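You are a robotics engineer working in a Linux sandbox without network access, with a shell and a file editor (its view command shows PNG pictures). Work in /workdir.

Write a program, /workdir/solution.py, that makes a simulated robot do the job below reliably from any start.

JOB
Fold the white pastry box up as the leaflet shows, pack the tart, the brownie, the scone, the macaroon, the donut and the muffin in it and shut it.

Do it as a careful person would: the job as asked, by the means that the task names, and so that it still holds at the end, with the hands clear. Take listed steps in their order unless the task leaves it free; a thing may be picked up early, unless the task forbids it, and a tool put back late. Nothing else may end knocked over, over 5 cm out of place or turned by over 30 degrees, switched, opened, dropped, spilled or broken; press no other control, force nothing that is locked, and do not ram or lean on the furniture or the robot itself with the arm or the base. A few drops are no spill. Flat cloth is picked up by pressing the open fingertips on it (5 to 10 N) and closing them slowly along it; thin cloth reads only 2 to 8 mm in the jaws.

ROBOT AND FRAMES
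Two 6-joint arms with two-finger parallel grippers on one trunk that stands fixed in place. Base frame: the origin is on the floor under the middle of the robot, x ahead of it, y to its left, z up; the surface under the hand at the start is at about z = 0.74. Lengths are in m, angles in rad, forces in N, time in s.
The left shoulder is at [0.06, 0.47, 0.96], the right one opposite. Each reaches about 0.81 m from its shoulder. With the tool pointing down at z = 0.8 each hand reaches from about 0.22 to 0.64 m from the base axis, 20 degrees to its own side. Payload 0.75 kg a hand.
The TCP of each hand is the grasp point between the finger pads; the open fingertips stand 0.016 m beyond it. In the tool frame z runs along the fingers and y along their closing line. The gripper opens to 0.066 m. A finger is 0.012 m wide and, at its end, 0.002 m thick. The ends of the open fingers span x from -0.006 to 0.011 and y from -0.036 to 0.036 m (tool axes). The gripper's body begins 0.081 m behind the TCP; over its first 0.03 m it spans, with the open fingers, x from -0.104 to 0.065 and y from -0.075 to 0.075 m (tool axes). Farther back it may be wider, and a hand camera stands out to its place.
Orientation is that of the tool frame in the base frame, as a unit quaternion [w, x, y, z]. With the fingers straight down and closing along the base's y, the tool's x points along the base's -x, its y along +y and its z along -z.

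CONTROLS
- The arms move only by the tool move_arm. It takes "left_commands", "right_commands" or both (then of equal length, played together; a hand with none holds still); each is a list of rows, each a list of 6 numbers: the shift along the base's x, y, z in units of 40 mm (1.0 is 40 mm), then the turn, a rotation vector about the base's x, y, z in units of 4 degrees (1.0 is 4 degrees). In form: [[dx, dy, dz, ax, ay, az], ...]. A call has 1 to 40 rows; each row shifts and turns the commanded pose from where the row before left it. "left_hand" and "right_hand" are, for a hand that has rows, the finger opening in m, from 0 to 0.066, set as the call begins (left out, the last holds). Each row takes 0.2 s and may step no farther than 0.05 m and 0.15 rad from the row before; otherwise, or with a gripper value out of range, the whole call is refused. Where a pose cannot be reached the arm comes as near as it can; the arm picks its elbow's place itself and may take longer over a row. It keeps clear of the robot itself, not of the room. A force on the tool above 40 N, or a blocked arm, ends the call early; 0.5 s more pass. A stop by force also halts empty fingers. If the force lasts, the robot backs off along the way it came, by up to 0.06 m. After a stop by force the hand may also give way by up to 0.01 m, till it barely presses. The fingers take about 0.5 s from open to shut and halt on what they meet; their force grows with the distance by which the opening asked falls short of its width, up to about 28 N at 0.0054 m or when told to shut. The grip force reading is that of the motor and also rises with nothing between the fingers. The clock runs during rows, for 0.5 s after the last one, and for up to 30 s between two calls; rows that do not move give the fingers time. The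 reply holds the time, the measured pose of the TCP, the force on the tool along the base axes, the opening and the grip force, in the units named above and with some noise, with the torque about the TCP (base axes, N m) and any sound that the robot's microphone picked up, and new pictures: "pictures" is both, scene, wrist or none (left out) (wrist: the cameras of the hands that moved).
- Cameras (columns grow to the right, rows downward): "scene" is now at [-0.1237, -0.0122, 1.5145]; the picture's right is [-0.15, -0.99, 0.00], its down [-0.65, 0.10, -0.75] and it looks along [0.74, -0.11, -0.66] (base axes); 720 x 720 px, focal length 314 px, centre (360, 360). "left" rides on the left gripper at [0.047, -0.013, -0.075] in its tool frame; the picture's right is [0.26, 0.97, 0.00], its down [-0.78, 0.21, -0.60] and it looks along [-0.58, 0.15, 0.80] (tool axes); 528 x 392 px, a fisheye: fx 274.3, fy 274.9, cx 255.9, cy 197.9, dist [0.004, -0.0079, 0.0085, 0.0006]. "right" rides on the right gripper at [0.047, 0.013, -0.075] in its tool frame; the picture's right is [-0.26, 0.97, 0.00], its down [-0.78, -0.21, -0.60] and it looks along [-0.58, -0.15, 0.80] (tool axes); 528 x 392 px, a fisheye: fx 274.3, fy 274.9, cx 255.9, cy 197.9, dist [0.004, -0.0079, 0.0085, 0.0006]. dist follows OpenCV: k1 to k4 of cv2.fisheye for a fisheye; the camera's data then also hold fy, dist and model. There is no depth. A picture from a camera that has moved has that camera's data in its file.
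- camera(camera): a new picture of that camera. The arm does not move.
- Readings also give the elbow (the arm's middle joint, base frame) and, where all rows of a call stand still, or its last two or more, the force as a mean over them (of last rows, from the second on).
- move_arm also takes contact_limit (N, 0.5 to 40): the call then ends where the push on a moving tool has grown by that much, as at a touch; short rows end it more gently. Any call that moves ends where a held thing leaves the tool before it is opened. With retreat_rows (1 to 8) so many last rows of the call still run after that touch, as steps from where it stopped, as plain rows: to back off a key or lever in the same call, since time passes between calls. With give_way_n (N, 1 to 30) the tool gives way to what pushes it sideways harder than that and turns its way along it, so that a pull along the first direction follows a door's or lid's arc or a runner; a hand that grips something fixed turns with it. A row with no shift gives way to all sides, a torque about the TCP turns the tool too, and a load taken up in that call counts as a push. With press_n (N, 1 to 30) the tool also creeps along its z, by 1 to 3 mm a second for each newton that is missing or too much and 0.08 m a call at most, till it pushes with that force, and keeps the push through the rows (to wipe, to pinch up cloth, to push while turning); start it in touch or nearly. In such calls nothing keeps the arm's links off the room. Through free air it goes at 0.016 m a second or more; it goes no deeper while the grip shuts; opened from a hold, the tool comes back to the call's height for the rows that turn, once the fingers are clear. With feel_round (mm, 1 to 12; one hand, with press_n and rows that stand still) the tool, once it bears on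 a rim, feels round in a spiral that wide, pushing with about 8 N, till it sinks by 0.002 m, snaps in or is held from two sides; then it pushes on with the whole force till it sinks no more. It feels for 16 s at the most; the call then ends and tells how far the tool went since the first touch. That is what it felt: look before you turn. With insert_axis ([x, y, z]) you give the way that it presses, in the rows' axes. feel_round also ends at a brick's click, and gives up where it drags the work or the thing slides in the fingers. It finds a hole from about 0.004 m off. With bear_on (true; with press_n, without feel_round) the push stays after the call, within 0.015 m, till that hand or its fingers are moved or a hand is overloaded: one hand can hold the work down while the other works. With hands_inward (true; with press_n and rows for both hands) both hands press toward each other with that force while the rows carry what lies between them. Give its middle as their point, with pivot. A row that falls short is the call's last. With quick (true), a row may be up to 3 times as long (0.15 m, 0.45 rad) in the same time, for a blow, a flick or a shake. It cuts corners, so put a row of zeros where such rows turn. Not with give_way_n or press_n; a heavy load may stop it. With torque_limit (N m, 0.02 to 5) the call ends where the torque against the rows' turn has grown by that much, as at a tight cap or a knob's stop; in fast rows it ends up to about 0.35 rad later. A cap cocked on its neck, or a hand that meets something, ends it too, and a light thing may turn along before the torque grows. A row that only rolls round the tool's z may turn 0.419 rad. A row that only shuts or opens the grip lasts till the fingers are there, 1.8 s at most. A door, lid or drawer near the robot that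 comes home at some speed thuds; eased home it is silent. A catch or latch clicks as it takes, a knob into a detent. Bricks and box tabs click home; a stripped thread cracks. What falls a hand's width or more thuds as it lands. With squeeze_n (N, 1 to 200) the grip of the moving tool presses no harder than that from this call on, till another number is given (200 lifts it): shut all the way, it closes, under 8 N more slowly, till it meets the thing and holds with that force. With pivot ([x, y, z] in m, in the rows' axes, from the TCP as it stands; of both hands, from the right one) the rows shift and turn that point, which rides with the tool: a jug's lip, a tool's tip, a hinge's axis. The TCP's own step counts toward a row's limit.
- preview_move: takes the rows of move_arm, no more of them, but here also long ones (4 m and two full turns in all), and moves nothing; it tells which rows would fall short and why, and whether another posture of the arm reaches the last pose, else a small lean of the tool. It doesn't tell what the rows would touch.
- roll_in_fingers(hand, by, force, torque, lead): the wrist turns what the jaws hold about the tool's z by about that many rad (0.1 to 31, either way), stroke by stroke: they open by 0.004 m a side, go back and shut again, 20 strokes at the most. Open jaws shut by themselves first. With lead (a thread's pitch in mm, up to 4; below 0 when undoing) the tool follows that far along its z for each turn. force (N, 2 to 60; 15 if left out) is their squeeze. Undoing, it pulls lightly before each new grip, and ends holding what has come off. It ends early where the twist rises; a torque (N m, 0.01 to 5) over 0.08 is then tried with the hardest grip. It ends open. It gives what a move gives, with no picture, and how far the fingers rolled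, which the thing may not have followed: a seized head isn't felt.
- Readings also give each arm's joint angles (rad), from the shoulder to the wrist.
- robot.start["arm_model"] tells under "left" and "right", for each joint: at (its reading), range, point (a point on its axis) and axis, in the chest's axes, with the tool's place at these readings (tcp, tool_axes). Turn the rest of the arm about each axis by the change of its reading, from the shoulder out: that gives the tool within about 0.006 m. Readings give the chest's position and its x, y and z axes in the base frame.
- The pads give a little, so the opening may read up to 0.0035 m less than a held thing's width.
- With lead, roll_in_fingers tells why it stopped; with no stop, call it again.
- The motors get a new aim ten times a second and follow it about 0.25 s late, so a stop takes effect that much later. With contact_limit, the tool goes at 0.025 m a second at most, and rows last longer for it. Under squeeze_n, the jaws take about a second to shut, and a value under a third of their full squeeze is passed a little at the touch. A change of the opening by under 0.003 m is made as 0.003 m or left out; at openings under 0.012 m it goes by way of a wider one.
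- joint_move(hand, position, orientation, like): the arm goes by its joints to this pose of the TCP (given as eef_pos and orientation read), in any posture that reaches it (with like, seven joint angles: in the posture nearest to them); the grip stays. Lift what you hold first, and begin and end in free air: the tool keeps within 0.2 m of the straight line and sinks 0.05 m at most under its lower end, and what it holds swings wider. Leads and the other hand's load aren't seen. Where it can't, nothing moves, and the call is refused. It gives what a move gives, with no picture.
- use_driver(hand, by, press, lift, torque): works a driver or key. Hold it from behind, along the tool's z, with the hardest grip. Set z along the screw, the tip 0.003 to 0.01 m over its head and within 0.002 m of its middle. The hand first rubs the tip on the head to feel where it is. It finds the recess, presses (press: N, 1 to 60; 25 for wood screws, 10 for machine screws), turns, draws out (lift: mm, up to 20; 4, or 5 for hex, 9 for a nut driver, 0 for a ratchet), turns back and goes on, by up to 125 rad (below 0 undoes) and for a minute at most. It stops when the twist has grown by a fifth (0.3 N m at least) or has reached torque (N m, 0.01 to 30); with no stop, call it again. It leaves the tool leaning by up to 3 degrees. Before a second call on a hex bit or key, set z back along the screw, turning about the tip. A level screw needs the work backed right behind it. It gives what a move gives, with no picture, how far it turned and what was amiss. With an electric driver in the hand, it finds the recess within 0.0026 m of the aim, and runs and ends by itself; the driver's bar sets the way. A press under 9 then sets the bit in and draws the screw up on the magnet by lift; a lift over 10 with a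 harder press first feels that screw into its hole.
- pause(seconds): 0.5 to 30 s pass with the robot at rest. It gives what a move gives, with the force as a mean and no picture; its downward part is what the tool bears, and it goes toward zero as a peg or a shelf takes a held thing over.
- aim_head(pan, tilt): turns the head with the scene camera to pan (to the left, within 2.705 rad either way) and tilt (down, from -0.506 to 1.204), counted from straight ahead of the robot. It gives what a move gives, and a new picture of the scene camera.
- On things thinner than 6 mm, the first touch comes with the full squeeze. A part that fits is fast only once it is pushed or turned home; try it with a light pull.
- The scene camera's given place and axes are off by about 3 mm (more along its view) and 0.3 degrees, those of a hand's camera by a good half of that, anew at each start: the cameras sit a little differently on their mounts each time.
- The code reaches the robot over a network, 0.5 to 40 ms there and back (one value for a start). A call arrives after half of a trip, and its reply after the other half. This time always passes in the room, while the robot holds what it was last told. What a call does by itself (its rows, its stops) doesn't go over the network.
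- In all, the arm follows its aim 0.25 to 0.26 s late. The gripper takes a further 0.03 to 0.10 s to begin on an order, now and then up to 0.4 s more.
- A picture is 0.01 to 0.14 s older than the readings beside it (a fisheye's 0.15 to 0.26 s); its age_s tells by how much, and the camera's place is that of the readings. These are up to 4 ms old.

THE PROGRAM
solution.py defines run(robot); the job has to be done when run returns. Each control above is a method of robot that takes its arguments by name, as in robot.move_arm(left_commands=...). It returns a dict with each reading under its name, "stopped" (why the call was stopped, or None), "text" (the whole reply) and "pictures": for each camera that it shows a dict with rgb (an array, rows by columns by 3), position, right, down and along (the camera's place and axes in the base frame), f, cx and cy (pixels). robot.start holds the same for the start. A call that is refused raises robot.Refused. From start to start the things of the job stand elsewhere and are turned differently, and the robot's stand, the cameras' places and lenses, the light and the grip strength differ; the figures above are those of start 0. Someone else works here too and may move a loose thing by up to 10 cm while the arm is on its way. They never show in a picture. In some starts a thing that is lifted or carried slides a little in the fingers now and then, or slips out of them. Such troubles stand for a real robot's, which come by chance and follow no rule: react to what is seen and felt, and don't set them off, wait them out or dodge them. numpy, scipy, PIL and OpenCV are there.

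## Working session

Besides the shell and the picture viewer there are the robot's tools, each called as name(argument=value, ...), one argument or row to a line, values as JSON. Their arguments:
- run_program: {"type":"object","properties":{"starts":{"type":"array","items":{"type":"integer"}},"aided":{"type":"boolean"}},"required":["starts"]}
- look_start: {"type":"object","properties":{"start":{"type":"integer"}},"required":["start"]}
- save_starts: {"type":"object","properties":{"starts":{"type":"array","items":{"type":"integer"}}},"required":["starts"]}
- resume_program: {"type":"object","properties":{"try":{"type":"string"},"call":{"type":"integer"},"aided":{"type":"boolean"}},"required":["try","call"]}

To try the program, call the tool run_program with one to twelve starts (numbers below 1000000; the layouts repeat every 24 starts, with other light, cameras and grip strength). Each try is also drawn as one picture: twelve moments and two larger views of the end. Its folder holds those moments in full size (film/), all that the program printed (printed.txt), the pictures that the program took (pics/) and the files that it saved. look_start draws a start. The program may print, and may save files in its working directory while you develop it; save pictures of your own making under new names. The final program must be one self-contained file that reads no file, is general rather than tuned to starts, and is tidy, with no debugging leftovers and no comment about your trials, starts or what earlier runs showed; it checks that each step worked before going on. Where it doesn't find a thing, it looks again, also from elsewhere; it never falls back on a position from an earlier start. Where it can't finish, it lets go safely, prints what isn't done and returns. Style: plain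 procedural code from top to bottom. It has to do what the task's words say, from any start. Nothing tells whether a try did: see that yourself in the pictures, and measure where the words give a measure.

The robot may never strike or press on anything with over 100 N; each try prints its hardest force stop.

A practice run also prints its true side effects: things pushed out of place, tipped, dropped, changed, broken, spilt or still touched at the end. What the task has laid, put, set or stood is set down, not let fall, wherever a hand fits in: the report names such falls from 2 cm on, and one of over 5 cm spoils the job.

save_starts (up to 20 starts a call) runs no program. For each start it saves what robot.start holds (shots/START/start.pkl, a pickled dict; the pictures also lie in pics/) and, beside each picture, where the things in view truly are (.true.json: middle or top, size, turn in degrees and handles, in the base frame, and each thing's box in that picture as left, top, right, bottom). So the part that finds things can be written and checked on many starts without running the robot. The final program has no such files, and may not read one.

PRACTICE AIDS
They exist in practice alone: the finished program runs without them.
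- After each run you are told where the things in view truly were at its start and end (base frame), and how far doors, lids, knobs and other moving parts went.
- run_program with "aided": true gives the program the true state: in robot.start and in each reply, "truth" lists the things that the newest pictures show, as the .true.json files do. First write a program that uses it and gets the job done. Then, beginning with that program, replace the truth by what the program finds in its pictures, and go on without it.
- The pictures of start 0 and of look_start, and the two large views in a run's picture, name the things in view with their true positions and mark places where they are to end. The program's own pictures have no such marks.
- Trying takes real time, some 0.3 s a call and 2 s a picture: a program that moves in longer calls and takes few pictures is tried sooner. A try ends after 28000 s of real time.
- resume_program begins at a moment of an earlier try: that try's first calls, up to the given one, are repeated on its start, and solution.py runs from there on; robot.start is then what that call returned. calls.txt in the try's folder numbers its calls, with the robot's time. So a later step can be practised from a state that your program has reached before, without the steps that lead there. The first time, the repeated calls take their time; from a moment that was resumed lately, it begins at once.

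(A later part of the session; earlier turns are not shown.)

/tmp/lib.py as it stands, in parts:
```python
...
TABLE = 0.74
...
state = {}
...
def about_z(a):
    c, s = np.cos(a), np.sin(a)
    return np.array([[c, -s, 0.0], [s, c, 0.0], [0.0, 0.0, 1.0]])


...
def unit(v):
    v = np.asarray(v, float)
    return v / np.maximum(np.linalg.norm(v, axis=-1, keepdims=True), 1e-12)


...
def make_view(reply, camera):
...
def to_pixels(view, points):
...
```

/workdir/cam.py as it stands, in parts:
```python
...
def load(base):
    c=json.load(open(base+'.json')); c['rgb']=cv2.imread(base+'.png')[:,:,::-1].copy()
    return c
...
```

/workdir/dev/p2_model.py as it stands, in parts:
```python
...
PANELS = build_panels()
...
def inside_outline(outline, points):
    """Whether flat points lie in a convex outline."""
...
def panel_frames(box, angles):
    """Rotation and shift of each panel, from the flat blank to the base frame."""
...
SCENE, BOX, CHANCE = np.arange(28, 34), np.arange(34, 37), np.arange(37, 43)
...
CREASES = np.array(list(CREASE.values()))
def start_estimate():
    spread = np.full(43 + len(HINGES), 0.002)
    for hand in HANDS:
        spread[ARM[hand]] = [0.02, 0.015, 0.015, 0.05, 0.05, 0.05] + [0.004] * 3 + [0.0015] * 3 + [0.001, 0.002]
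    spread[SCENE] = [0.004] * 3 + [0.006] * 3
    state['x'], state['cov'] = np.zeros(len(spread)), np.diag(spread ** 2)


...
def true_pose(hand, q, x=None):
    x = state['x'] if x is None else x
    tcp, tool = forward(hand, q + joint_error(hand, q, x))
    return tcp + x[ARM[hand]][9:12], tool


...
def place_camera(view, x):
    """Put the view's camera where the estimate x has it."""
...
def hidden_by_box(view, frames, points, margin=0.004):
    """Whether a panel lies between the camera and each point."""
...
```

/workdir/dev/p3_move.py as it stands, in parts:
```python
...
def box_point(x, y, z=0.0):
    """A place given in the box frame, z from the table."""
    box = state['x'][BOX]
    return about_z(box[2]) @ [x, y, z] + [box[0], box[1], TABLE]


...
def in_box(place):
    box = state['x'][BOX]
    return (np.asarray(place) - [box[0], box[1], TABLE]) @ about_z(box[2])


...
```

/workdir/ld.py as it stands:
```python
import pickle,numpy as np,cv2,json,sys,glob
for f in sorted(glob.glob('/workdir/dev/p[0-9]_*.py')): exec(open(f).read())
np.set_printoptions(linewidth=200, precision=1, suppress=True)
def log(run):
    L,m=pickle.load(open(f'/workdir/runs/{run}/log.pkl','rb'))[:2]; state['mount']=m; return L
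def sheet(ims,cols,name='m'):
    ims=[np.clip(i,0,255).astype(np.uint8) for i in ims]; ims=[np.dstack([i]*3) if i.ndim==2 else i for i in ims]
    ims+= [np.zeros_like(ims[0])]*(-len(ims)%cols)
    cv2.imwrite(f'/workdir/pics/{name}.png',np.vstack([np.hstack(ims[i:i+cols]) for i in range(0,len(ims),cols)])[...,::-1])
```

View /workdir/pics/m.png

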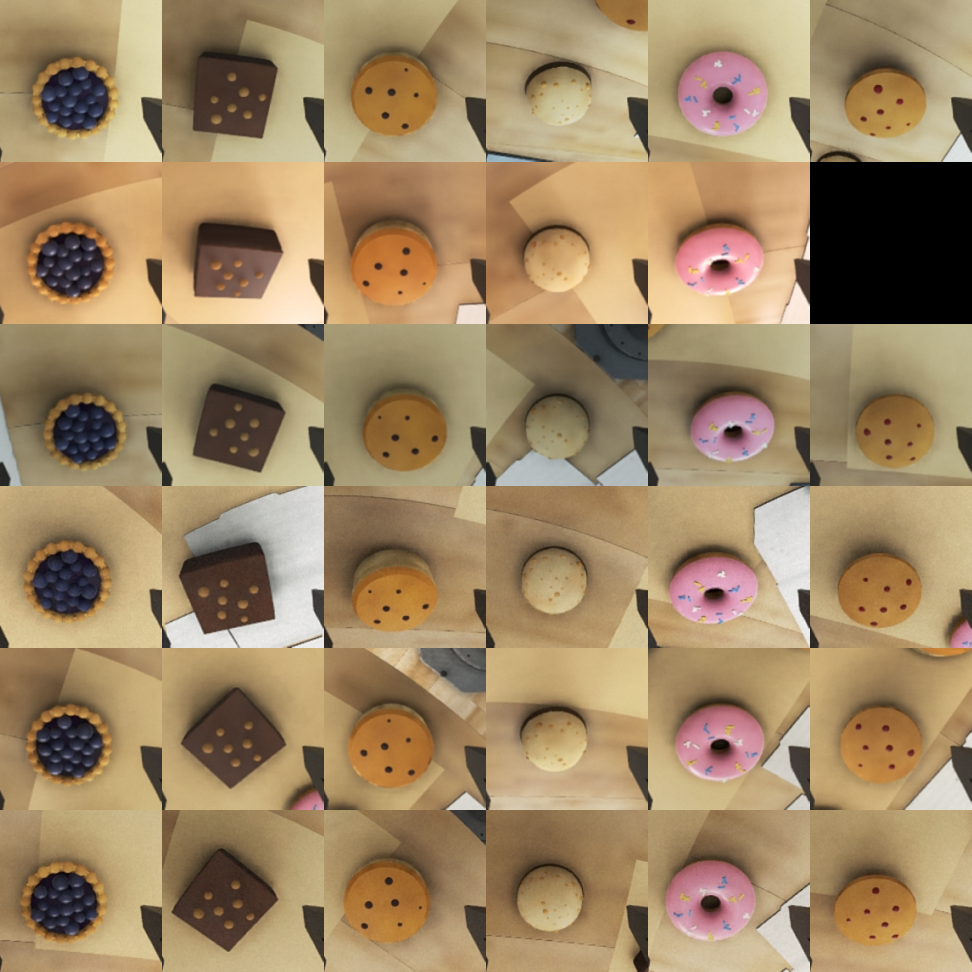

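```bash
cd /workdir && mv dev/p7_lid.py dev/x7_lid.py && mv dev/p6_fold.py dev/x6_fold.py && mv dev/p5_hold.py dev/x5_hold.py && mv dev/p4_plan.py dev/x4_plan.py && mv dev/p3_move.py dev/p4_move.py && cat > dev/p3_room.py <<'E'
# ---------------------------------------------------------------- the table, the leaflet and the pastries

PLATFORM_FRONT, PLATFORM_TOP = 0.172, 0.835
LEAFLET_SLOPE, LEAFLET_HEIGHT = np.radians(70), 0.27
PASTRY_RADIUS, PASTRY_MIDDLE, SQUARE_SIDE = 0.027, 0.015, 0.044


def top_view(view, middle, half_span, cell, height=0.0):
    """The picture laid on a level plane: the cells' places, their log colours, and which of them are seen."""
    x, y = (np.arange(-half, half + cell / 2, cell) for half in half_span)
    places = np.dstack([*np.meshgrid(middle[0] + x, middle[1] + y, indexing='ij'), np.full((len(x), len(y)), TABLE + height)])
    pixels = to_pixels(view, places).astype(np.float32)
    colours = cv2.remap(np.log(view['rgb'] + 12), pixels, None, cv2.INTER_LINEAR, borderMode=cv2.BORDER_REPLICATE)
    seen = (pixels > 2).all(-1) & (pixels < np.array(view['rgb'].shape[1::-1]) - 3).all(-1)
    return places, colours, seen & (unit(places - view['pos']) @ view['axes'][2] > 0.2)


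def slopes(image, blur):
    """An image's gradient along its two axes, per cell."""
    return np.stack(np.gradient(cv2.GaussianBlur(image, (0, 0), blur), axis=(0, 1)), -1)


def grown(mask, cells):
    return cv2.dilate(mask.astype(np.uint8), np.ones((2 * cells + 1,) * 2, np.uint8)) > 0


def strongest_line(places, gradient, degrees, inner, cell):
    """The straight edge, at least 0.06 m outside a place, across which the gradient points inward the most.
    Returns its inward normal, its offset and its length."""
    strong = np.linalg.norm(gradient, axis=-1) > 0.2
    places, gradient, best = places[strong][:, :2], gradient[strong], (None, None, 0.0)
    for angle in np.radians(degrees):
        normal = about_z(angle)[:2, 0]
        votes = np.clip(gradient @ normal - np.abs(gradient @ [-normal[1], normal[0]]), 0, 1)
        bins = inner @ normal - 0.06 - cell * np.arange(200, -1, -1)
        length = np.histogram(places @ normal, bins, weights=votes)[0] * cell
        length = np.convolve(length, [0.25, 0.5, 0.25], 'same')
        best = max(best, (normal, bins[length.argmax()] + cell / 2, length.max()), key=lambda b: b[2])
    return best


def find_leaflet(places, blue):
    """The foot of the leaflet's stand: its middle, the way it faces and its half width."""
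    count, labels, stats, _ = cv2.connectedComponentsWithStats(grown(blue, 1).astype(np.uint8))
    if count < 2 or stats[1:, 4].max() < 600:
        return None
    points, best = places[blue & (labels == 1 + stats[1:, 4].argmax())][:, :2], (0, None)
    for angle in np.radians(np.arange(-60, 90, 1.0)):
        depth = points @ about_z(angle)[:2, 0]
        foot = np.sort(depth)[20]
        best = max(best, ((depth < foot + 0.02).sum(), angle, foot), key=lambda b: b[0])
    across, along = about_z(best[1])[:2, :2].T
    ends = np.percentile(points[points @ across < best[2] + 0.02] @ along, [0.5, 99.5])
    return {'at': best[2] * across + ends.mean() * along, 'facing': -across, 'half': np.diff(ends)[0] / 2 + 0.005}


def find_room(view):
    """The table's near edge, its right end and the leaflet, while the blank still lies flat."""
    cell = 0.004
    places, colours, seen = top_view(view, (0.6, 0.0), (0.42, 0.8), cell)
    grey, tint = colours.mean(-1), cv2.GaussianBlur(colours[..., 2] - colours[..., 0], (0, 0), 1.0)
    flat = in_box(places)[..., :2]
    card = np.any([inside_outline(panel[3], flat) for panel in PANELS.values()], 0)
    dark = grey < np.percentile(grey[card & seen], 80) - 1.0
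    white = np.median(tint[card & seen & ~dark])
    blue = seen & ~dark & (tint > white + 0.1)
    usable = (seen & ~grown(card | blue | dark, 3))[..., None]
    state['leaflet'] = find_leaflet(places, blue)
    middle = state['x'][BOX[:2]]
    lines = (strongest_line(places, slopes(grey, 0.8) * usable / 0.08, np.arange(-70, 70, 0.5), middle, cell),
             strongest_line(places, -slopes(tint, 0.8) * usable / 0.05, np.arange(20, 160, 0.5), middle, cell))
    state['edges'] = [line[:2] for line in lines if line[2] > 0.12]
    return lines


def within_table(places):
    """How far places lie inside the table's known edges and in front of the platform."""
    return np.min([places[..., 0] - PLATFORM_FRONT] + [places[..., :2] @ normal - offset for normal, offset in state['edges']], 0)


def gap_to_leaflet(places):
    leaflet = state['leaflet']
    if leaflet is None:
        return np.ones(places.shape[:-1])
    flat, height = places[..., :2] - leaflet['at'], places[..., 2] - TABLE
    before = flat @ leaflet['facing'] * np.sin(LEAFLET_SLOPE) + height * np.cos(LEAFLET_SLOPE)
    beside = np.abs(flat @ [leaflet['facing'][1], -leaflet['facing'][0]]) - leaflet['half']
    gaps = np.stack([before, beside, height - LEAFLET_HEIGHT])
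    return np.linalg.norm(np.maximum(gaps, 0), axis=0) + np.minimum(gaps.max(0), 0)


def pastry_outlines(step):
    """Outlines as seen from above: points, their normals' angles, and the turn of the square ones."""
    around = np.radians(np.arange(0, 360, 10.0))
    ring = np.column_stack([np.cos(around), np.sin(around)])
    outlines = [(radius * ring, around, None) for radius in np.arange(0.019, 0.028, step)]
    for angle in np.arange(0, np.pi / 2 - 0.01, 50 * step):
        normals = angle + np.repeat(np.arange(4), 9) * np.pi / 2
        points = [about_z(n)[:2, :2] @ [SQUARE_SIDE / 2, t * SQUARE_SIDE] for n, t in zip(normals, np.tile(np.linspace(-0.42, 0.42, 9), 4))]
        outlines.append((np.array(points), normals, angle))
    return outlines


def match_pastries(view, middle, half_span, cell, contrast):
    """How well a pastry's outline fits round each place of a level window, and the turn of a square one (else nan)."""
    pad = int(0.06 / cell)
    places, colours, seen = top_view(view, middle, np.add(half_span, pad * cell), cell, PASTRY_MIDDLE)
    gradient, edges = slopes(colours, 0.8), []
    for angle in np.radians(np.arange(0, 180, 10.0)):
        across, along = (np.linalg.norm(gradient @ way, axis=-1) for way in about_z(angle)[:2, :2].T.astype(np.float32))
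        strength = np.maximum(across - along, 0) * seen
        edges.append(strength / (strength + contrast))
    away = np.subtract(middle[:2], view['pos'][:2]) / (view['pos'][2] - TABLE - PASTRY_MIDDLE)
    rows, columns = np.subtract(seen.shape, 2 * pad)
    best, turned = np.zeros((rows, columns), np.float32), np.full((rows, columns), np.nan)
    for points, normals, angle in pastry_outlines(cell):
        side = np.sign(np.cos(normals) * away[0] + np.sin(normals) * away[1])[:, None]
        for tall in (0.008, 0.016, 0.024) if angle is None else (0.021,):
            cells = np.clip(np.round((points + side * away * tall / 2) / cell).astype(int), -pad, pad) + pad
            score = sum(edges[k][i:i + rows, j:j + columns] for (i, j), k in zip(cells, np.round(np.degrees(normals) / 10).astype(int) % 18))
            turned[score > best] = np.nan if angle is None else angle
            best = np.maximum(best, score)
    return places[pad:-pad, pad:-pad], best / len(points), turned
E
cat > t_room.py <<'E'
exec(open('/workdir/ld.py').read())
import time
TP=pickle.load(open('true_pose.pkl','rb'))
def cases():
    for s in (0,2,7,14,16,17,20,23):
        l=[l for l in log(f'075_start{s}') if l[1]=='survey'][0]; yield 'v%d'%s,s,l[2],l[2]['truth']
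    for s in sorted(int(x.split('/')[-1]) for x in glob.glob('shots/*')):
        yield str(s),s%24,pickle.load(open(f'shots/{s}/start.pkl','rb')),json.load(open(f'shots/{s}/pics/000_scene.true.json'))['things']
if __name__=='__main__':
  for n,s,r,T in cases():
    start_estimate(); state['x'][BOX]=TP[s]; v=make_view(r,'scene'); a,b=find_room(v); f=state['leaflet']
    ang=lambda n:np.degrees(np.arctan2(n[1],n[0]))
    print(n,'near %.0f %.3f L%.2f'%(ang(a[0]),a[1],a[2]),'end %.0f %.3f L%.2f'%(ang(b[0]),b[1],b[2]),f and 'leaf %.2f %.2f %.0f w%.2f'%(*f['at'],ang(-f['facing']),2*f['half']),end=' | ' if n[0]!='v' and int(n)%2==0 else '\n')
E
python t_room.py
```

```text
v0 near 52 -0.061 L0.19 end 90 -0.451 L0.69 leaf 0.69 0.04 -9 w0.43
v2 near 46 0.145 L0.31 end 135 -0.638 L0.82 leaf 0.44 0.38 36 w0.42
v7 near 2 0.280 L0.27 end 90 -0.451 L0.70 leaf 0.66 0.06 6 w0.43
v14 near 53 -0.068 L0.28 end 90 -0.397 L0.71 leaf 0.63 0.21 9 w0.43
v16 near 55 -0.059 L0.29 end 90 -0.342 L0.68 leaf 0.66 0.14 -13 w0.42
v17 near 0 0.305 L0.32 end 90 -0.397 L0.70 leaf 0.74 0.17 -21 w0.43
v20 near 2 0.280 L0.35 end 90 -0.450 L0.72 leaf 0.72 0.24 -10 w0.42
v23 near 45 0.154 L0.26 end 134 -0.640 L0.74 leaf 0.43 0.43 36 w0.43
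0 near -4 0.300 L0.16 end 91 -0.459 L0.44 leaf 0.84 -0.20 79 w0.37 | 1 near 2 0.280 L0.20 end 90 -0.621 L0.39 leaf 0.67 0.25 9 w0.15
2 near 46 0.149 L0.29 end 134 -0.620 L0.39 leaf 0.44 0.38 35 w0.42 | 3 near 2 0.277 L0.36 end 90 -0.443 L0.40 leaf 0.86 -0.12 86 w0.32
4 near 52 -0.107 L0.16 end 89 -0.490 L0.41 leaf 0.85 -0.19 83 w0.36 | 5 near 53 -0.074 L0.23 end 90 -0.452 L0.42 leaf 0.83 -0.02 88 w0.38
6 near 2 0.277 L0.25 end 90 -0.456 L0.69 leaf 0.65 0.29 12 w0.18 | 7 near 2 0.280 L0.19 end 90 -0.454 L0.71 leaf 0.85 -0.16 85 w0.35
8 near 45 0.152 L0.17 end 133 -0.607 L0.39 leaf 0.46 0.43 45 w0.39 | 9 near -1 0.241 L0.15 end 91 -0.458 L0.44 leaf 0.86 -0.11 85 w0.33
10 near 2 0.273 L0.23 end 90 -0.346 L0.49 leaf 0.66 0.40 8 w0.24 | 11 near 2 0.231 L0.14 end 90 -0.448 L0.67 leaf 0.63 0.26 10 w0.19
12 near 53 -0.084 L0.23 end 92 -0.456 L0.64 leaf 0.64 0.31 10 w0.28 | 13 near 56 -0.089 L0.23 end 90 -0.348 L0.49 leaf 0.86 -0.01 89 w0.33
14 near 53 -0.072 L0.30 end 90 -0.394 L0.57 leaf 0.83 0.01 89 w0.37 | 15 near 44 0.160 L0.22 end 133 -0.619 L0.45 leaf 0.44 0.44 38 w0.42
16 near -2 0.287 L0.19 end 89 -0.334 L0.43 leaf 0.82 -0.10 84 w0.41 | 17 near 0 0.305 L0.42 end 90 -0.401 L0.56 leaf 0.74 -0.06 69 w0.18
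18 near 2 0.326 L0.22 end 92 -0.351 L0.43 leaf 0.88 -0.04 87 w0.30 | 19 near 0 0.256 L0.12 end 90 -0.461 L0.51 leaf 0.65 0.30 3 w0.21
20 near 2 0.276 L0.33 end 90 -0.450 L0.41 leaf 0.74 0.38 -12 w0.15 | 21 near 2 0.281 L0.23 end 90 -0.462 L0.48 leaf 0.65 0.32 5 w0.20
22 near 2 0.331 L0.30 end 90 -0.599 L0.40 leaf 0.78 0.01 79 w0.19 | 23 near 45 0.154 L0.31 end 133 -0.622 L0.36 leaf 0.43 0.43 36 w0.43
24 near 2 0.274 L0.20 end 90 -0.447 L0.52 leaf 0.84 -0.20 79 w0.38 | 25 near 2 0.277 L0.30 end 90 -0.452 L0.49 leaf 0.94 0.18 87 w0.16
26 near 1 0.234 L0.13 end 132 -0.616 L0.43 leaf 0.44 0.38 35 w0.42 | 27 near 53 -0.075 L0.22 end 90 -0.451 L0.61 leaf 0.86 -0.13 85 w0.33
28 near 52 -0.103 L0.17 end 89 -0.486 L0.53 leaf 0.84 -0.19 83 w0.37 | 30 near 53 -0.070 L0.22 end 92 -0.451 L0.48 leaf 0.88 0.30 45 w0.37 | 31 near 2 0.284 L0.27 end 90 -0.447 L0.49 leaf 0.85 -0.16 85 w0.35
32 near 45 0.152 L0.30 end 135 -0.654 L0.68 leaf 0.48 0.42 45 w0.43 | 33 near -1 0.237 L0.14 end 91 -0.458 L0.67 leaf 0.81 -0.10 84 w0.44
34 near 2 0.277 L0.25 end 90 -0.577 L0.35 leaf 0.66 0.42 8 w0.21 | 35 near -4 0.251 L0.14 end 90 -0.451 L0.70 leaf 0.63 0.26 9 w0.20
36 near 2 0.279 L0.25 end 90 -0.450 L0.68 leaf 0.65 0.31 10 w0.26 | 37 near 3 0.276 L0.27 end 90 -0.336 L0.69 leaf 0.70 0.35 -17 w0.21
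38 near 53 -0.080 L0.28 end 90 -0.398 L0.56 leaf 0.84 0.01 89 w0.37 | 39 near 44 0.188 L0.11 end 133 -0.623 L0.40 leaf 0.44 0.44 38 w0.42
40 near 56 -0.074 L0.31 end 90 -0.346 L0.48 leaf 0.83 -0.10 83 w0.40 | 41 near 0 0.301 L0.37 end 90 -0.601 L0.39 leaf 0.74 -0.06 68 w0.19
42 near 2 0.324 L0.27 end 90 -0.343 L0.36 leaf 0.88 -0.05 87 w0.30 | 43 near 53 -0.080 L0.22 end 90 -0.458 L0.50 leaf 0.86 -0.01 89 w0.34
47 near 44 0.195 L0.16 end 135 -0.651 L0.36 leaf 0.43 0.42 36 w0.43
```

```bash
cd /workdir && python - <<'E'
exec(open('/workdir/t_room.py').read().split("if __name__")[0])
ims=[]
for n,s,r,T in cases():
    if n not in ('v0','v7','v20','v17','3','v2'): continue
    v=make_view(r,'scene'); p,c,seen=top_view(v,(0.3,-0.05),(0.11,0.45),0.0015)
    im=(np.exp(c)-12)[::-1,::-1].copy()
    for x in (0.25,0.28): im[int((0.41-x)/0.0015),::12]=(255,0,0)
    ims.append(im)
sheet(ims,2)
E
```

```text
(no output)
```

View /workdir/pics/m.png

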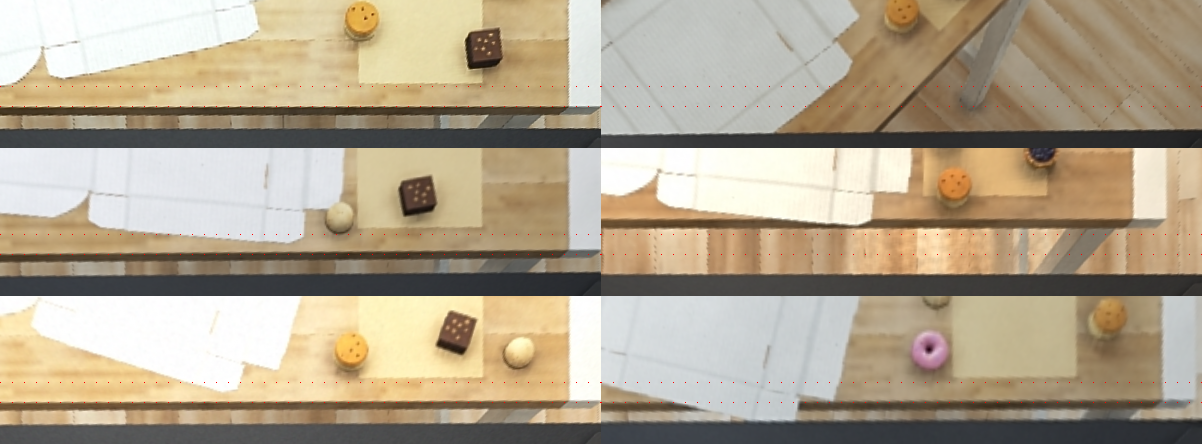

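```bash
cd /workdir && python - <<'E'
exec(open('/workdir/t_room.py').read().split("if __name__")[0])
np.set_printoptions(precision=2)
for n,s,r,T in cases():
    if n not in ('v0','v7','v14'): continue
    start_estimate(); state['x'][BOX]=TP[s]
    v=make_view(r,'scene'); p,c,seen=top_view(v,(0.25,-0.25),(0.048,0.05),0.004)
    w=np.log(v['rgb'][tuple(to_pixels(v,box_point(0,0)).astype(int)[::-1])]+12).mean()
    print(n,c.mean((1,2))-w); 
    p,c,seen=top_view(v,(0.6,0),(0.42,0.8),0.004); print(p[0,0],p[-1,-1],p.shape)
E
```

```text
v0 [-1.31 -1.31 -1.3  -1.31 -1.1  -0.61 -0.63 -0.63 -0.62 -0.73 -1.37 -1.37 -1.34 -0.36 -0.41 -0.4  -0.39 -0.4  -0.41 -0.41 -0.42 -0.33 -0.21 -0.22 -0.22]
[ 0.18 -0.8   0.74] [1.02 0.8  0.74] (211, 401, 3)
v7 [-1.33 -1.33 -1.33 -1.32 -1.33 -1.25 -0.57 -0.6  -0.6  -0.6  -0.57 -1.18 -1.27 -1.3  -0.48 -0.46 -0.46 -0.45 -0.45 -0.47 -0.48 -0.5  -0.52 -0.31 -0.35]
[ 0.18 -0.8   0.74] [1.02 0.8  0.74] (211, 401, 3)
v14 [-1.34 -1.34 -1.33 -1.32 -0.58 -0.59 -0.61 -0.65 -0.47 -0.46 -0.46 -0.45 -0.45 -0.47 -0.47 -0.47 -0.46 -0.45 -0.45 -0.45 -0.45 -0.45 -0.45 -0.45 -0.45]
[ 0.18 -0.8   0.74] [1.02 0.8  0.74] (211, 401, 3)
```

```bash
cd /workdir && python - <<'E'
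s=open('dev/p3_room.py').read()
a=s.index('def strongest_line'); b=s.index('def within_table')
s=s[:a]+'''def strongest_line(places, gradient, angles, cell):
    """The straight edge beside the blank across which the gradient points toward the blank the most.
    Returns its inward normal, its offset and its length."""
    strong = np.linalg.norm(gradient, axis=-1) > 1
    places, gradient, best = places[strong][:, :2], gradient[strong], (None, None, -1.0)
    for angle in angles:
        normal, along = about_z(angle)[:2, :2].T
        votes = np.clip(gradient @ normal - np.abs(gradient @ along) - 1, 0, 1)
        bins = state['x'][BOX[:2]] @ normal - 0.06 - cell * np.arange(200, -1, -1)
        length = np.convolve(np.histogram(places @ normal, bins, weights=votes)[0] * cell, [0.25, 0.5, 0.25], 'same')
        best = max(best, (normal, bins[length.argmax()] + cell / 2, length.max()), key=lambda b: b[2])
    return best


def find_leaflet(places, blue, angles):
    """The foot of the leaflet's stand: its middle, the way it faces and its half width."""
    count, labels, stats, _ = cv2.connectedComponentsWithStats(grown(blue, 1).astype(np.uint8))
    if count < 2 or stats[1:, 4].max() < 600:
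        return None
    points, best = places[blue & (labels == 1 + stats[1:, 4].argmax())][:, :2], (0, None)
    for angle in angles:
        depth = points @ about_z(angle)[:2, 0]
        foot = np.sort(depth)[20]
        best = max(best, ((depth < foot + 0.02).sum(), angle, foot), key=lambda b: b[0])
    across, along = about_z(best[1])[:2, :2].T
    ends = np.percentile(points[points @ across < best[2] + 0.02] @ along, [0.5, 99.5])
    return {'at': best[2] * across + ends.mean() * along, 'facing': -across, 'half': np.diff(ends)[0] / 2 + 0.005}


def thick(mask, cells):
    """The parts of a mask that are more than so many cells thick."""
    return grown(~grown(~mask, cells // 2), cells // 2)


def find_room(view):
    """The table's white right end, its near edge and the leaflet, while the blank still lies flat."""
    cell = 0.004
    places, colours, seen = top_view(view, (0.625, 0.0), (0.4, 0.8), cell)
    grey, tint = colours.mean(-1), cv2.GaussianBlur(colours[..., 2] - colours[..., 0], (0, 0), 1.0)
    flat = in_box(places)[..., :2]
    card = np.any([inside_outline(panel[3], flat) for panel in PANELS.values()], 0)
    dark = grey < np.percentile(grey[card & seen], 80) - 1.0
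    blue = thick(seen & ~dark & (tint > np.median(tint[card & seen & ~dark]) + 0.1), 2)
    usable = (seen & ~grown(card | blue | thick(dark, 6), 3))[..., None]
    end = strongest_line(places, -slopes(tint, 0.8) * usable / 0.025, np.radians(np.arange(20, 160, 0.5)), cell)
    ahead = np.arctan2(end[0][1], end[0][0]) - np.pi / 2
    near = strongest_line(places, slopes(grey, 0.8) * usable / 0.08, ahead + np.radians(np.arange(-3, 3.1, 0.5)), cell)
    state['edges'] = [line[:2] for line in (end, near) if line[2] > 0.12]
    state['leaflet'] = find_leaflet(places, blue, ahead + np.radians(np.arange(-35, 36, 1.0)))
    return near, end


'''+s[b:]
s+='''

def behind_leaflet(view, places):
    """Whether the leaflet hides places from the camera."""
    steps = np.linspace(0, 0.3, 12)[:, None, None, None]
    return (gap_to_leaflet(places + steps * (view['pos'] - places)) < 0.02).any(0)


def spot_pastries(view, count):
    """The likeliest places of pastries on the table, the best first."""
    places, score, turned = match_pastries(view, (0.49, -0.08), (0.27, 0.42), 0.003, 0.03)
    frames = panel_frames(state['x'][BOX], state['x'][CREASES])
    hidden = hidden_by_box(view, frames, places.reshape(-1, 3), 0.0).reshape(score.shape)
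    score[(within_table(places) < 0) | behind_leaflet(view, places) | grown(hidden, 5)] = 0
    found = []
    for _ in range(count):
        best = np.unravel_index(score.argmax(), score.shape)
        found.append({'at': places[best].copy(), 'turn': turned[best], 'score': score[best]})
        score[np.linalg.norm(places - places[best], axis=-1) < 0.042] = 0
    return found
'''
open('dev/p3_room.py','w').write(s)
E
cat > t_past.py <<'E'
exec(open('/workdir/t_room.py').read().split("if __name__")[0])
for n,s,r,T in cases():
    if len(sys.argv)>1 and n[0]!='v': continue
    start_estimate(); state['x'][BOX]=TP[s]; v=make_view(r,'scene'); a,b=find_room(v); f=state['leaflet']
    ang=lambda n:np.degrees(np.arctan2(n[1],n[0]))
    t0=time.time(); F=spot_pastries(v,9); T=[t for t in T if 'box' not in t['name'] and 'leaf' not in t['name']]
    out=[]
    for p in F:
        d=[np.linalg.norm(p['at'][:2]-t['centre'][:2]) for t in T]; k=np.argmin(d)
        out.append((T[k]['name'][:2] if d[k]<0.02 else 'X')+'%.0f'%(100*p['score'])+('s' if np.isfinite(p['turn']) else ''))
    print(n,'%.0f %.3f L%.2f/%.2f'%(ang(a[0]),a[1],a[2],b[2]),len(T),' '.join(out))
print(time.time()-t0)
E
python t_past.py
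```

```text
v0 0 0.252 L1.01/0.71 6 ta92 br90s mu86 sc84 ma76 do73 X56 X54s X53s
v2 45 0.149 L0.19/0.66 6 br93s ta90 ma80 sc79 mu73 do72 X66s X60 X57s
v7 0 0.257 L0.91/0.71 6 br91 ta90 do85 sc84 mu81 ma75 X56 X55s X55s
v14 3 0.331 L0.03/0.68 6 ta92 br92s do86 sc81 mu80 X66 ma60 X59s X59s
v16 0 0.251 L0.87/0.70 6 br94s ta93 mu86 ma82 do80 sc77 X58s X56s X55s
v17 0 0.305 L0.69/0.71 6 br91s ta91 mu82 ma77 sc74 do70 X66s X61 X60s
v20 0 0.253 L0.97/0.71 6 ta91 br91s sc79 ma78 mu73 do67 X62s X55s X50s
v23 46 0.149 L0.23/0.67 6 br93s ta89 mu78 do76 sc72 ma65 X59s X57 X56s
0 0 0.252 L0.91/0.48 6 br93s ta92 mu85 sc84 X80 X79 ma75 X73 do71
1 -0 0.251 L0.52/0.41 6 br92s ta88 X80s mu78 do77 sc76 X76 X76 X70
2 45 0.149 L0.21/0.36 6 ta91 br87s sc75 X73 do72 mu72 ma71 X71 X67
3 0 0.252 L0.63/0.50 6 br90 ta88 do82 X79s X76 mu74 X70 X70s sc68
4 0 0.230 L0.69/0.42 6 ta90 br90s X82 ma78 X76s mu76 X75 sc72 X72
5 0 0.249 L0.85/0.45 6 ta93 mu89 br86s sc80 X78 ma76 do71 X68 X66
6 1 0.253 L0.67/0.70 6 ta93 br90s do84 sc80 mu79 X79 X77 X76s X73s
7 0 0.253 L0.90/0.72 6 ta91 br90 sc83 X82 X81 do80 mu78 X75 X72s
8 45 0.152 L0.28/0.34 6 ta92 br91 do80 X79 sc79 X74s X71 X70s X70
9 0 0.231 L0.03/0.52 6 ta90 br88 mu85 do78 ma77 X77 X76 X73s sc71
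10 0 0.243 L0.53/0.56 6 ta92 br91s sc86 do84 X82 mu76 X75 ma74 X71
11 -1 0.302 L0.02/0.68 6 br92s ta91 do86 sc84 mu83 ma80 X77 X76s X74
12 0 0.247 L0.49/0.69 6 br93s ta92 sc84 do81 X77 mu74 X74 X73 X72
13 0 0.256 L0.72/0.52 6 ta93 br92s X83 do80 mu77 sc77 X76 X76s X75s
14 2 0.334 L0.03/0.57 6 br92s ta92 do83 sc83 mu77 X74 X73s X72s X68s
15 44 0.160 L0.13/0.38 6 br94s ta90 sc82 mu79 X73 X73 X72 X71s X70s
16 -0 0.251 L0.79/0.45 6 br95s ta93 mu83 ma80 X79s do79 X76 sc75 X73
17 0 0.305 L0.65/0.63 6 br90s ta88 mu83 X81s sc72 ma71 X69s do68 X67
18 0 0.295 L0.60/0.52 6 ta92 br92s mu87 X80s X76 sc73 do73 X71 X71s
19 0 0.252 L0.58/0.57 6 ta91 br89s sc82 mu79 ma78 X77 do75 X73 X70s
20 0 0.253 L0.93/0.44 6 ta90 br89s sc79 X76s X76 mu76 ma75 X74 X72
21 0 0.230 L0.69/0.57 6 br94s ta92 mu86 do84 X77 X75 sc71 X70s X69s
22 0 0.302 L0.95/0.36 6 ta93 br91s X85s sc84 mu83 do82 X79 X74 X74
23 46 0.153 L0.19/0.35 6 br86 X83 mu78 do76 sc71 ta69 X68s X67 X66
24 0 0.244 L0.92/0.55 6 br93s ta93 X84 mu82 sc81 ma79 do73 X69s X68s
25 1 0.252 L0.57/0.56 6 br94s ta93 mu82 do78 X77s sc75 X72s X72 X71
26 45 0.149 L0.39/0.43 6 br94s ta92 sc81 mu78 ma72 X71 do69 X68 X64
27 0 0.252 L0.70/0.63 6 br92s ta91 do86 X81 mu79 X76 sc72 ma69 X69
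28 0 0.231 L0.02/0.53 6 ta94 br92s sc79 ma78 mu78 X76 do75 X72 X70s
30 0 0.248 L0.62/0.55 6 ta93 br91s sc86 do85 X80s X77s X74s mu74 X71
31 0 0.228 L1.32/0.56 6 br92 ta91 sc83 do83 X76 mu75 X71s ma70 X68s
32 45 0.152 L0.11/0.68 6 ta91 br90s do81 sc74 mu74 X70s X68 X67s X66
33 0 0.235 L0.04/0.67 6 ta91 br88s mu88 X82 ma78 do76 sc70 X68 X67
34 0 0.243 L0.44/0.39 6 ta93 br90s do85 sc82 ma78 X75 X75s X75 X74
35 1 0.231 L0.02/0.68 6 br94s ta93 do86 mu84 sc84 X83 ma82 X77 X73s
36 0 0.223 L0.65/0.70 6 ta93 br92s do82 sc81 X78s mu78 X70s X66 X65s
37 0 0.248 L0.69/0.71 6 ta91 br90 X79 do76 X74 mu73 X73 X71s X70s
38 3 0.335 L0.03/0.57 6 br92s ta91 sc83 do78 X74s mu73 X71s X68 X67s
39 45 0.152 L0.34/0.34 6 ta94 br88s sc75 X74 X74s X71 mu68 X68 X67s
40 0 0.231 L1.11/0.50 6 br95s ta94 mu86 X81 do81 ma80 X77 X75s sc71
41 0 0.301 L0.61/0.34 6 br92s ta90 mu84 X80s X79 X71 X71s X69 sc69
42 0 0.295 L0.61/0.39 6 ta89 br85s mu85 X77s X75s X72s X71s X71 sc70
43 0 0.228 L0.89/0.54 6 X91 br87s X78 sc77 X75 ma75 do73 mu73 X68
47 45 0.158 L0.39/0.40 6 br95s ta89 mu85 do79 X73 sc73 X71 X69 ma69
0.3336002826690674
```

```bash
cd /workdir && python - <<'E'
s=open('dev/p3_room.py').read()
old=s[s.index("            score = sum(edges[k]"):s.index("            turned[score > best]")]
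new="""            met = [edges[k][i:i + rows, j:j + columns] for (i, j), k in zip(cells, np.round(np.degrees(normals) / 10).astype(int) % 18)]
            score = sum(np.sqrt(one * opposite) for one, opposite in zip(met[:18], met[18:])) / 18
"""
s=s.replace(old,new).replace("best / len(points), turned","best, turned")
open('dev/p3_room.py','w').write(s)
E
python t_past.py v
cat > t_wp.py <<'E'
exec(open('/workdir/ld.py').read())
for s in (0,2,7,14,16,17,20,23):
    L=log(f'075_start{s}'); T={t['name']:t for t in [l for l in L if l[1]=='survey'][0][2]['truth']}
    for d in ('0.10','0.05'):
      out=[]
      for l in L:
        if not l[1].endswith(d): continue
        t=T[l[1].split()[0]]; state['x']=l[3]; v=make_view(l[2],'right'); place_camera(v,l[3])
        p,sc,tu=match_pastries(v,t['centre'],(0.05,0.05),0.001,0.02); b=np.unravel_index(sc.argmax(),sc.shape)
        far=np.linalg.norm(p-p[b],axis=-1)>0.03
        tool=true_pose('right',v['joints']['right'])[1]; e=(p[b]-[*t['centre'][:2],TABLE+0.015])@tool*1000
        out.append('%s%.0f/%.0f(%.0f,%.0f)%s'%(t['name'][:2],100*sc[b],100*sc[far].max(),e[0],e[1],'' if np.isnan(tu[b]) else 's%.0f'%((np.degrees(tu[b])-t['yaw']+45)%90-45)))
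      print(s,d,' '.join(out))
E
python t_wp.py
```

```text
v0 0 0.252 L1.01/0.71 6 ta92 br90s mu86 sc84 do73 ma72 X49s X47s X45s
v2 45 0.149 L0.19/0.66 6 br93s ta90 ma80 sc79 do71 mu69 X58s X58 X50s
v7 0 0.257 L0.91/0.71 6 br91 ta90 do85 sc84 mu80 ma68 X49 X48s X44s
v14 3 0.331 L0.03/0.68 6 ta92 br92s do86 sc81 mu79 X61 X53 ma52 X50s
v16 0 0.251 L0.87/0.70 6 br94s ta93 mu85 ma79 do79 sc76 X48 X46 X44
v17 0 0.305 L0.69/0.71 6 ta91 br91s mu82 ma74 sc73 do69 X63s X57 X51
v20 0 0.253 L0.97/0.71 6 ta91 br91s sc79 ma78 mu71 do66 X48s X44s X42s
v23 46 0.149 L0.23/0.67 6 br93s ta89 mu78 do76 sc71 ma55 X51s X49 X45
0.44364452362060547
0 0.10 ta94/31(-4,3) br93/34(-1,0)s-0 sc88/30(-2,1) ma69/39(3,3) do85/25(-1,3) mu87/31(-3,3)
0 0.05 ta95/32(-4,2) br91/29(-1,0)s-0 sc88/32(-2,1) ma63/39(2,3) do86/32(-1,3) mu87/38(-5,2)
2 0.10 ta94/44(-4,-3) br87/32(-0,-1)s1 sc83/41(-3,-3) ma86/25(-2,-1) do83/41(-1,-2)
2 0.05 ta92/51(-5,-3) br82/39(-1,-1)s1 sc82/43(-1,-2) ma77/32(2,0) do82/44(-1,-2)
7 0.10 ta93/33(-9,4) br92/37(-5,-1)s4 sc87/26(-8,1) ma78/40(-3,-3) do90/30(-7,7) mu84/35(-8,4)
7 0.05 ta92/42(-10,5) br93/35(-6,-0)s1 sc88/24(-6,2) ma80/39(-2,-1) do84/33(-7,6) mu87/58(-9,4)
14 0.10 ta94/29(2,-0) br91/33(6,0)s-0 sc84/22(7,-1) do88/29(7,-2) mu82/30(5,-3)
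14 0.05 ta94/41(2,-0) br90/47(5,-0)s-0 sc85/36(6,0) do84/35(8,-0) mu83/33(5,-4)
16 0.10 ta94/41(-1,-2) br92/47(0,-4)s-1 sc80/34(-2,-3) ma88/47(2,-3) do85/46(0,-4) mu86/45(-1,-3)
16 0.05 ta94/44(-0,-4) br87/42(-0,-5)s-1 sc83/38(-7,-4) ma88/50(2,-3) do84/45(1,-4) mu88/46(-3,-4)
17 0.10 ta94/42(-2,1) br93/38(0,1)s0 sc85/37(-2,1) ma81/30(5,2) do87/40(2,1) mu82/42(-1,2)
17 0.05 ta92/42(-4,0) br92/39(0,1)s0 sc86/37(-1,1) ma69/31(4,1) do87/50(0,1) mu84/45(0,1)
20 0.10 ta94/27(-0,-2) br93/40(2,-2)s1 sc84/37(2,-3) ma92/38(3,-2) do85/38(3,-2) mu78/34(0,-2)
20 0.05 ta94/31(-0,-2) br91/38(2,-3)s1 sc85/50(3,-2) ma91/37(5,-1) do81/45(3,-2) mu82/33(-1,-3)
23 0.10 ta82/46(7,-1) br82/33(4,-3)s0 ma74/39(8,-1) mu85/38(-2,-2)
23 0.05 ta81/49(10,-1) br77/37(5,-2)s3 ma69/44(5,-3) mu77/39(3,-2)
```

```bash
cd /workdir && python - <<'E'
s=open('dev/p3_room.py').read()
s=s.replace("    score[(within_table(places) < 0)","    score[np.isfinite(turned)] -= 0.12\n    score[(within_table(places) < 0)")
open('dev/p3_room.py','w').write(s)
E
for r in 052 053 058; do echo "## $r"; sed -n '/^def run(robot)/,$p' runs/${r}_start5/solution.py | cut -c1-230; done; echo; for r in 052 053 058; do echo "## $r";  grep -v '^ *$' runs/${r}_start5/printed.txt | sed -E 's/\| [-+]?(side|front ear|back ear)=[0-9]+ //g; s/BOX\[[^|]*\|//' | cut -c1-130 | head -24; done; echo; grep -v '^ *$' runs/073_start5/printed.txt | tail -14 | cut -c1-170;  grep -h "fit " runs/04[58]_start5/printed.txt | tail -6 | cut -c1-220
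```

```text
## 052
def run(robot):
    load_state(robot,BLOB); lift_off('left',0.07); travel('right',rest_pose('right'),height=0.14); resync()
    state['x'][CREASE['front']]=np.radians(38)
    shift('left',(0.41,0.155,0.0)); save_state()
    roll_front(); see(); save_state()
    print(' '*3500)
## 053
def run(robot):
    load_state(robot,BLOB)
    spot = crease_spot('front', -0.012, 1, -30)
    def show(): print(in_box(tip_now('right',inner_tip(spot,-jaws('right')[0])))*1000,in_box(tip_now('right',inner_tip(spot,jaws('right')[0])))[1:]*1000,jaws('right'),state['reply']['right_ft_force'],parts(state['reply']))
    move({'right':[inner_pose(spot,0.024,0.012,-3,0.03)]},touching=('right',),step=0.004,look=True); show()
    move({'right':[inner_pose(spot,0.024,0.005,-3,0.03)]},touching=('right',),step=0.004,look=True); show()
    for w in (0.02,0.012,0.0):
        move({'right':[outer_pose(spot,-0.002,0.005,-3,w)]},grip={'right':w},touching=('right',),wait=4,look=True); show()
    move({'right':[outer_pose(spot,-0.012,0.008,-3,0.05)]},grip={'right':0.05},touching=('right',),wait=4,look=True); show()
    print(state['sounds']); see(); save_state()
    print(' '*3500)
## 058
def run(robot):
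    load_state(robot,BLOB)
    spot = crease_spot('front', -0.012, 1, -30)
    def show(): print(in_box(tip_now('right',inner_tip(spot,-jaws('right')[0])))*1000,jaws('right'),state['reply']['right_ft_force'],fine())
    for n in (7,14,200):
        move({'right':[outer_pose(spot,-0.009,0.02,0,0.024)]},grip={'right':0.024},squeeze_n=200,step=0.004,look=True); look_close('right'); spot = crease_spot('front', -0.012, 1, -30)
        move({'right':[outer_pose(spot,-0.0012,0.02,0,0.007)]},grip={'right':0.0},squeeze_n=n,wait=7,touching=('right',),look=True); show()
        move({'right':[outer_pose(spot,-0.0012,0.008,0,0.007)]},push={'right':pressing(min(2*n,30))},step=0.002,wait=3,look=True); show()
        move({'right':[outer_pose(spot,-0.0012,in_box(tip_now('right'))[2]-0.003,0,0.007)]},wait=2,touching=('right',),look=True); show()
    set_jaws('right',0.03)
    print(state['sounds']); see(); save_state()
    print(' '*3500)

## 052
218   front=35 | wall top=1 fit 357 0.96 [-0.1  5.7 11.8]
front (-0.012, 1, -30, -15) 1.0280625886026384
   hold [-0.6 23.3 18. ] 0.01968260975618299 0.052401252006444125
   look 101 0.73 step [ 0.9  2.6 -3.5] vs truth [0.7 8.7 8.3]
[ -12.3 -221.8   36. ] [-204.6   46.1] (0.02, 0.1)  inner=1 | wall top=1 | front=35 | +back ear=78
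[  -9.9 -203.4   44.6] [-186.7   54.3] (0.0194, 0.1)  inner=12 | wall top=12 | front=29 | +back ear=78
[ -13.6 -179.1   62.6] [-161.8   72.7] (0.02, 0.1)  inner=6 | wall top=8 | front=53 | -back ear=78
[ -13.7 -153.2   78.2] [-136.    88.4] (0.02, 0.1)  inner=5 | wall top=8 | front=68 | -back ear=78
[ -11.  -160.5   69.6] [-121.   93.] (0.0459, 0.1)  inner=5 | wall top=8 | front=76 | -back ear=78
[ -12.3 -141.1   71.3] [-101.7   94.8] (0.0459, 0.1)  inner=5 | wall top=8 | front=88 | -back ear=78
[ -12.5 -123.2   65.6] [-84.   88.8] (0.0456, 0.0)  inner=14 | wall top=19 | front=91 | -back ear=78
[ -11.9 -109.7   57.4] [-70.6  80.8] (0.0456, 0.0)  inner=15 | wall top=39 | front=91 | +side=92
[ -11.7 -104.9   45.8] [-64.9  69.3] (0.0464, 1.7)  inner=16 | wall top=54 | front=90 | +side=92
[ -11.5 -106.7   35.8] [-65.3  56.5] (0.0462, 0.8)  wall top=75 | inner=16 | front=89 | +side=92
[ -11.2 -105.9   28.4] [-70.1  41.9] (0.0383, 0.2)  wall top=98 | inner=15 | front=90 | -back ear=78
[ -11.3 -104.6   28.4] [-75.1  37.2] (0.0308, 1.4)  wall top=103 | inner=21 | front=90 | -back ear=78
[ -11.1 -104.5   28.5] [-80.3  33.9] (0.0248, 2.9)  wall top=103 | inner=33 | front=90 | -back ear=78
  !! 235 ['stopped in row 2 (right hand): the held thing left the tool; the commanded pose is now the measured one']
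[ -10.6 -104.    27.2] [-85.3  30.1] (0.0189, 3.3)  wall top=102 | front=90 | inner=48 | -back ear=78
[  -9.2 -103.2   28. ] [-89.3  29.5] (0.014, 4.3)  wall top=101 | front=90 | inner=60 | +side=91
[ -11.  -104.2   28.4] [-91.2  29.4] (0.013, 31.2)  wall top=102 | front=90 | inner=60 | +side=91
[ -10.9 -104.4   28.4] [-91.7  29.4] (0.0127, 30.9)  wall top=102 | front=90 | inner=60 | +side=91
[ -10.9 -104.8   28.4] [-91.3  29.2] (0.0135, 5.3)  wall top=101 | front=90 | inner=61 | +side=91
[ -12.9 -117.6   18.4] [-87.7  20. ] (0.03, 0.9)  front=89 | inner=62 | wall top=100 | +side=91
## 053
[ -12.7 -109.4    9.9] [-79.7  11.4] (0.0297, 0.2) [-4.5, -9.9, 4.5]  inner=59 | front=89 | wall top=99 | +back ear=78
[ -11.6 -109.2    1.5] [-79.6   3. ] (0.0297, 0.2) [-8.1, -18.1, 5.1]  inner=61 | front=89 | wall top=99 | +back ear=78
[ -12.9 -107.3    2.9] [-86.5   4. ] (0.0208, 3.3) [6.4, 18.6, -7.5]  inner=64 | front=89 | wall top=99 | +back ear=78
[ -12.8 -107.2    4.7] [-94.    5.4] (0.0132, 7.5) [8.0, 21.3, -6.9]  front=89 | inner=93 | wall top=79 | back=1 | +back ear=78
[ -12.3 -110.5    3.6] [-104.8    3.8] (0.0057, 21.7) [7.8, 19.3, -6.8]  front=90 | inner=105 | wall top=75 | +side=91
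[ -12.9 -116.1    7.2] [-66.2   9.6] (0.05, 0.0) [-7.3, -17.4, 3.9]  inner=105 | front=90 | wall top=74 | +side=91
248   inner=105 | front=90 | wall top=74 fit 231 0.92 [-0.3  6.6 11.6]
## 058
   look 20 0.87 step [2.2 6.8 3.7] vs truth [ 1.3  7.1 16.6]
[ -14.1 -105.3   17.3] (0.0059, 7.2) [-5.1, -9.5, 3.4] front=89.8 top=73.8 inner=106.5
  !! 251 ['heard: click, click']
[ -14.6 -104.3    4.6] (0.0059, 7.6) [-2.7, -5.6, 11.1] front=89.6 top=88.2 inner=92.3
[ -13.3 -103.7    6.9] (0.0059, 7.8) [-5.9, -14.6, -3.7] front=89.5 top=88.2 inner=92.3
   look 36 0.92 step [-0.5  4.9  1.4] vs truth [ 0.2 11.8 13. ]
[ -12.1 -102.7   18.9] (0.0057, 15.7) [-5.7, -13.4, 2.7] front=90.0 top=88.1 inner=92.4
  !! 255 ['right hand out of reach, approached as far as the arm can: row 3 (row 3: joint 2 at its end (1 is at the shoulder); sho
[ -14.6 -105.4   10.4] (0.0057, 13.4) [2.5, 3.6, 18.2] front=89.5 top=88.2 inner=92.3
  !! 256 ['right hand out of reach, approached as far as the arm can: row 1 (row 1: joint 2 at its end (1 is at the shoulder); sho
[ -14.9 -105.7    8.2] (0.0062, 14.0) [9.0, 15.6, 17.6] front=89.5 top=88.2 inner=92.3
   look 4 1.00 step [0. 0. 0.] vs truth [ 0.9  6.7 19.6]
[ -19.  -116.1    3.5] (0.0054, 30.8) [6.6, 16.0, -2.8] front=90.4 top=88.6 inner=92.0
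  !! 259 ['right hand out of reach, approached as far as the arm can: row 2 (row 2: joint 2 at its end (1 is at the shoulder); sho
[ -19.1 -116.4    3.8] (0.0054, 30.8) [-10.5, -20.8, 20.8] front=90.4 top=88.7 inner=91.9
  !! 260 ['right hand out of reach, approached as far as the arm can: row 1 (row 1: joint 2 at its end (1 is at the shoulder); sho
[ -16.6 -110.7    3.2] (0.0051, 30.9) [-2.2, 1.5, 23.4] front=90.3 top=88.7 inner=91.9
heard: click, click
262   front=90 | inner=91 | wall top=88 fit 232 0.95 [-0.3  6.1 13.9]

385 73 +wing=96 | -wing=92 | BOX[0.396, 0.146, 0.741] 0 t0 | back=91 | flap=71 | lid=73
front (-0.012, 1, -10, -25) 0.4098644437191469
  !! 388 ['stopped in row 10 (right hand): the arm was blocked (hand on something outside); the commanded pose is now the measured one']
   look 18 0.29 step [0. 0. 0.] vs truth [ -3.7   6.2 148. ]
390 on lid +wing=96 | -wing=92 | BOX[0.398, 0.151, 0.741] -8 t0 | flap=72 | lid=76
394 backed +wing=96 | -wing=92 | BOX[0.394, 0.144, 0.741] -5 t0 | flap=72 | lid=77
396 [-12.1 -90.2  69.8] +wing=96 | -wing=92 | BOX[0.392, 0.143, 0.741] -4 t0 | flap=110 | lid=78
398 [-11.5 -89.8  49.1] +wing=95 | -wing=92 | BOX[0.392, 0.143, 0.741] -3 t0 | flap=112 | lid=87
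400 [ -11.9 -117.    56. ] +wing=95 | -wing=92 | BOX[0.39, 0.13, 0.741] -3 t0 | flap=91 | lid=86
402 [  -5.7 -107.7   55.4] +wing=95 | -wing=92 | flap=92 | lid=86
404 pressed +wing=95 | -wing=92 | flap=92 | lid=86
406 off +wing=95 | -wing=92 | flap=91 | lid=87
408 clear +wing=95 | -wing=92 | BOX[0.394, 0.137, 0.741] -2 t0 | back=87 | flap=91 | lid=87
410 later +wing=95 | -wing=92 | BOX[0.394, 0.137, 0.741] -2 t0 | back=87 | flap=91 | lid=87
200  BOX[0.418, 0.22, 0.741] -6 t0 | inner=1 | -side=84 | +side=92 | wall top=1 | -back ear=78 | +back ear=78 | -front ear=79 fit 284 0.87 [-1.3  4.9  8.6]
214  BOX[0.418, 0.241, 0.741] -9 t0 | inner=62 | wall top=1 | front=11 | -front ear=77 | +front ear=91 | +side=92 | -side=84 | +back ear=78 fit 288 0.95 [-1.9  5.  10.3]
220  BOX[0.422, 0.155, 0.741] -8 t0 | -side=84 | +side=92 | +front ear=91 | -front ear=77 | front=14 | -back ear=78 | +back ear=78 fit 347 0.92 [-0.5  6.9 10.5]
226  BOX[0.418, 0.146, 0.741] -8 t0 | -side=84 | +side=92 | +front ear=91 | -front ear=77 | -back ear=78 | +back ear=78 | front=14 fit 351 0.94 [-0.6  6.7 10.7]
232  BOX[0.415, 0.146, 0.741] -8 t0 | -side=84 | +side=92 | +front ear=91 | -front ear=77 | -back ear=78 | +back ear=78 | front=14 fit 352 0.93 [-0.4  7.   9.7]
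245  BOX[0.415, 0.145, 0.741] -8 t0 | -front ear=86 | front=14 | wall top=1 | inner=61 | +front ear=91 | -side=83 | +side=92 fit 215 0.96 [ 0.2  6.5 10.3]
```

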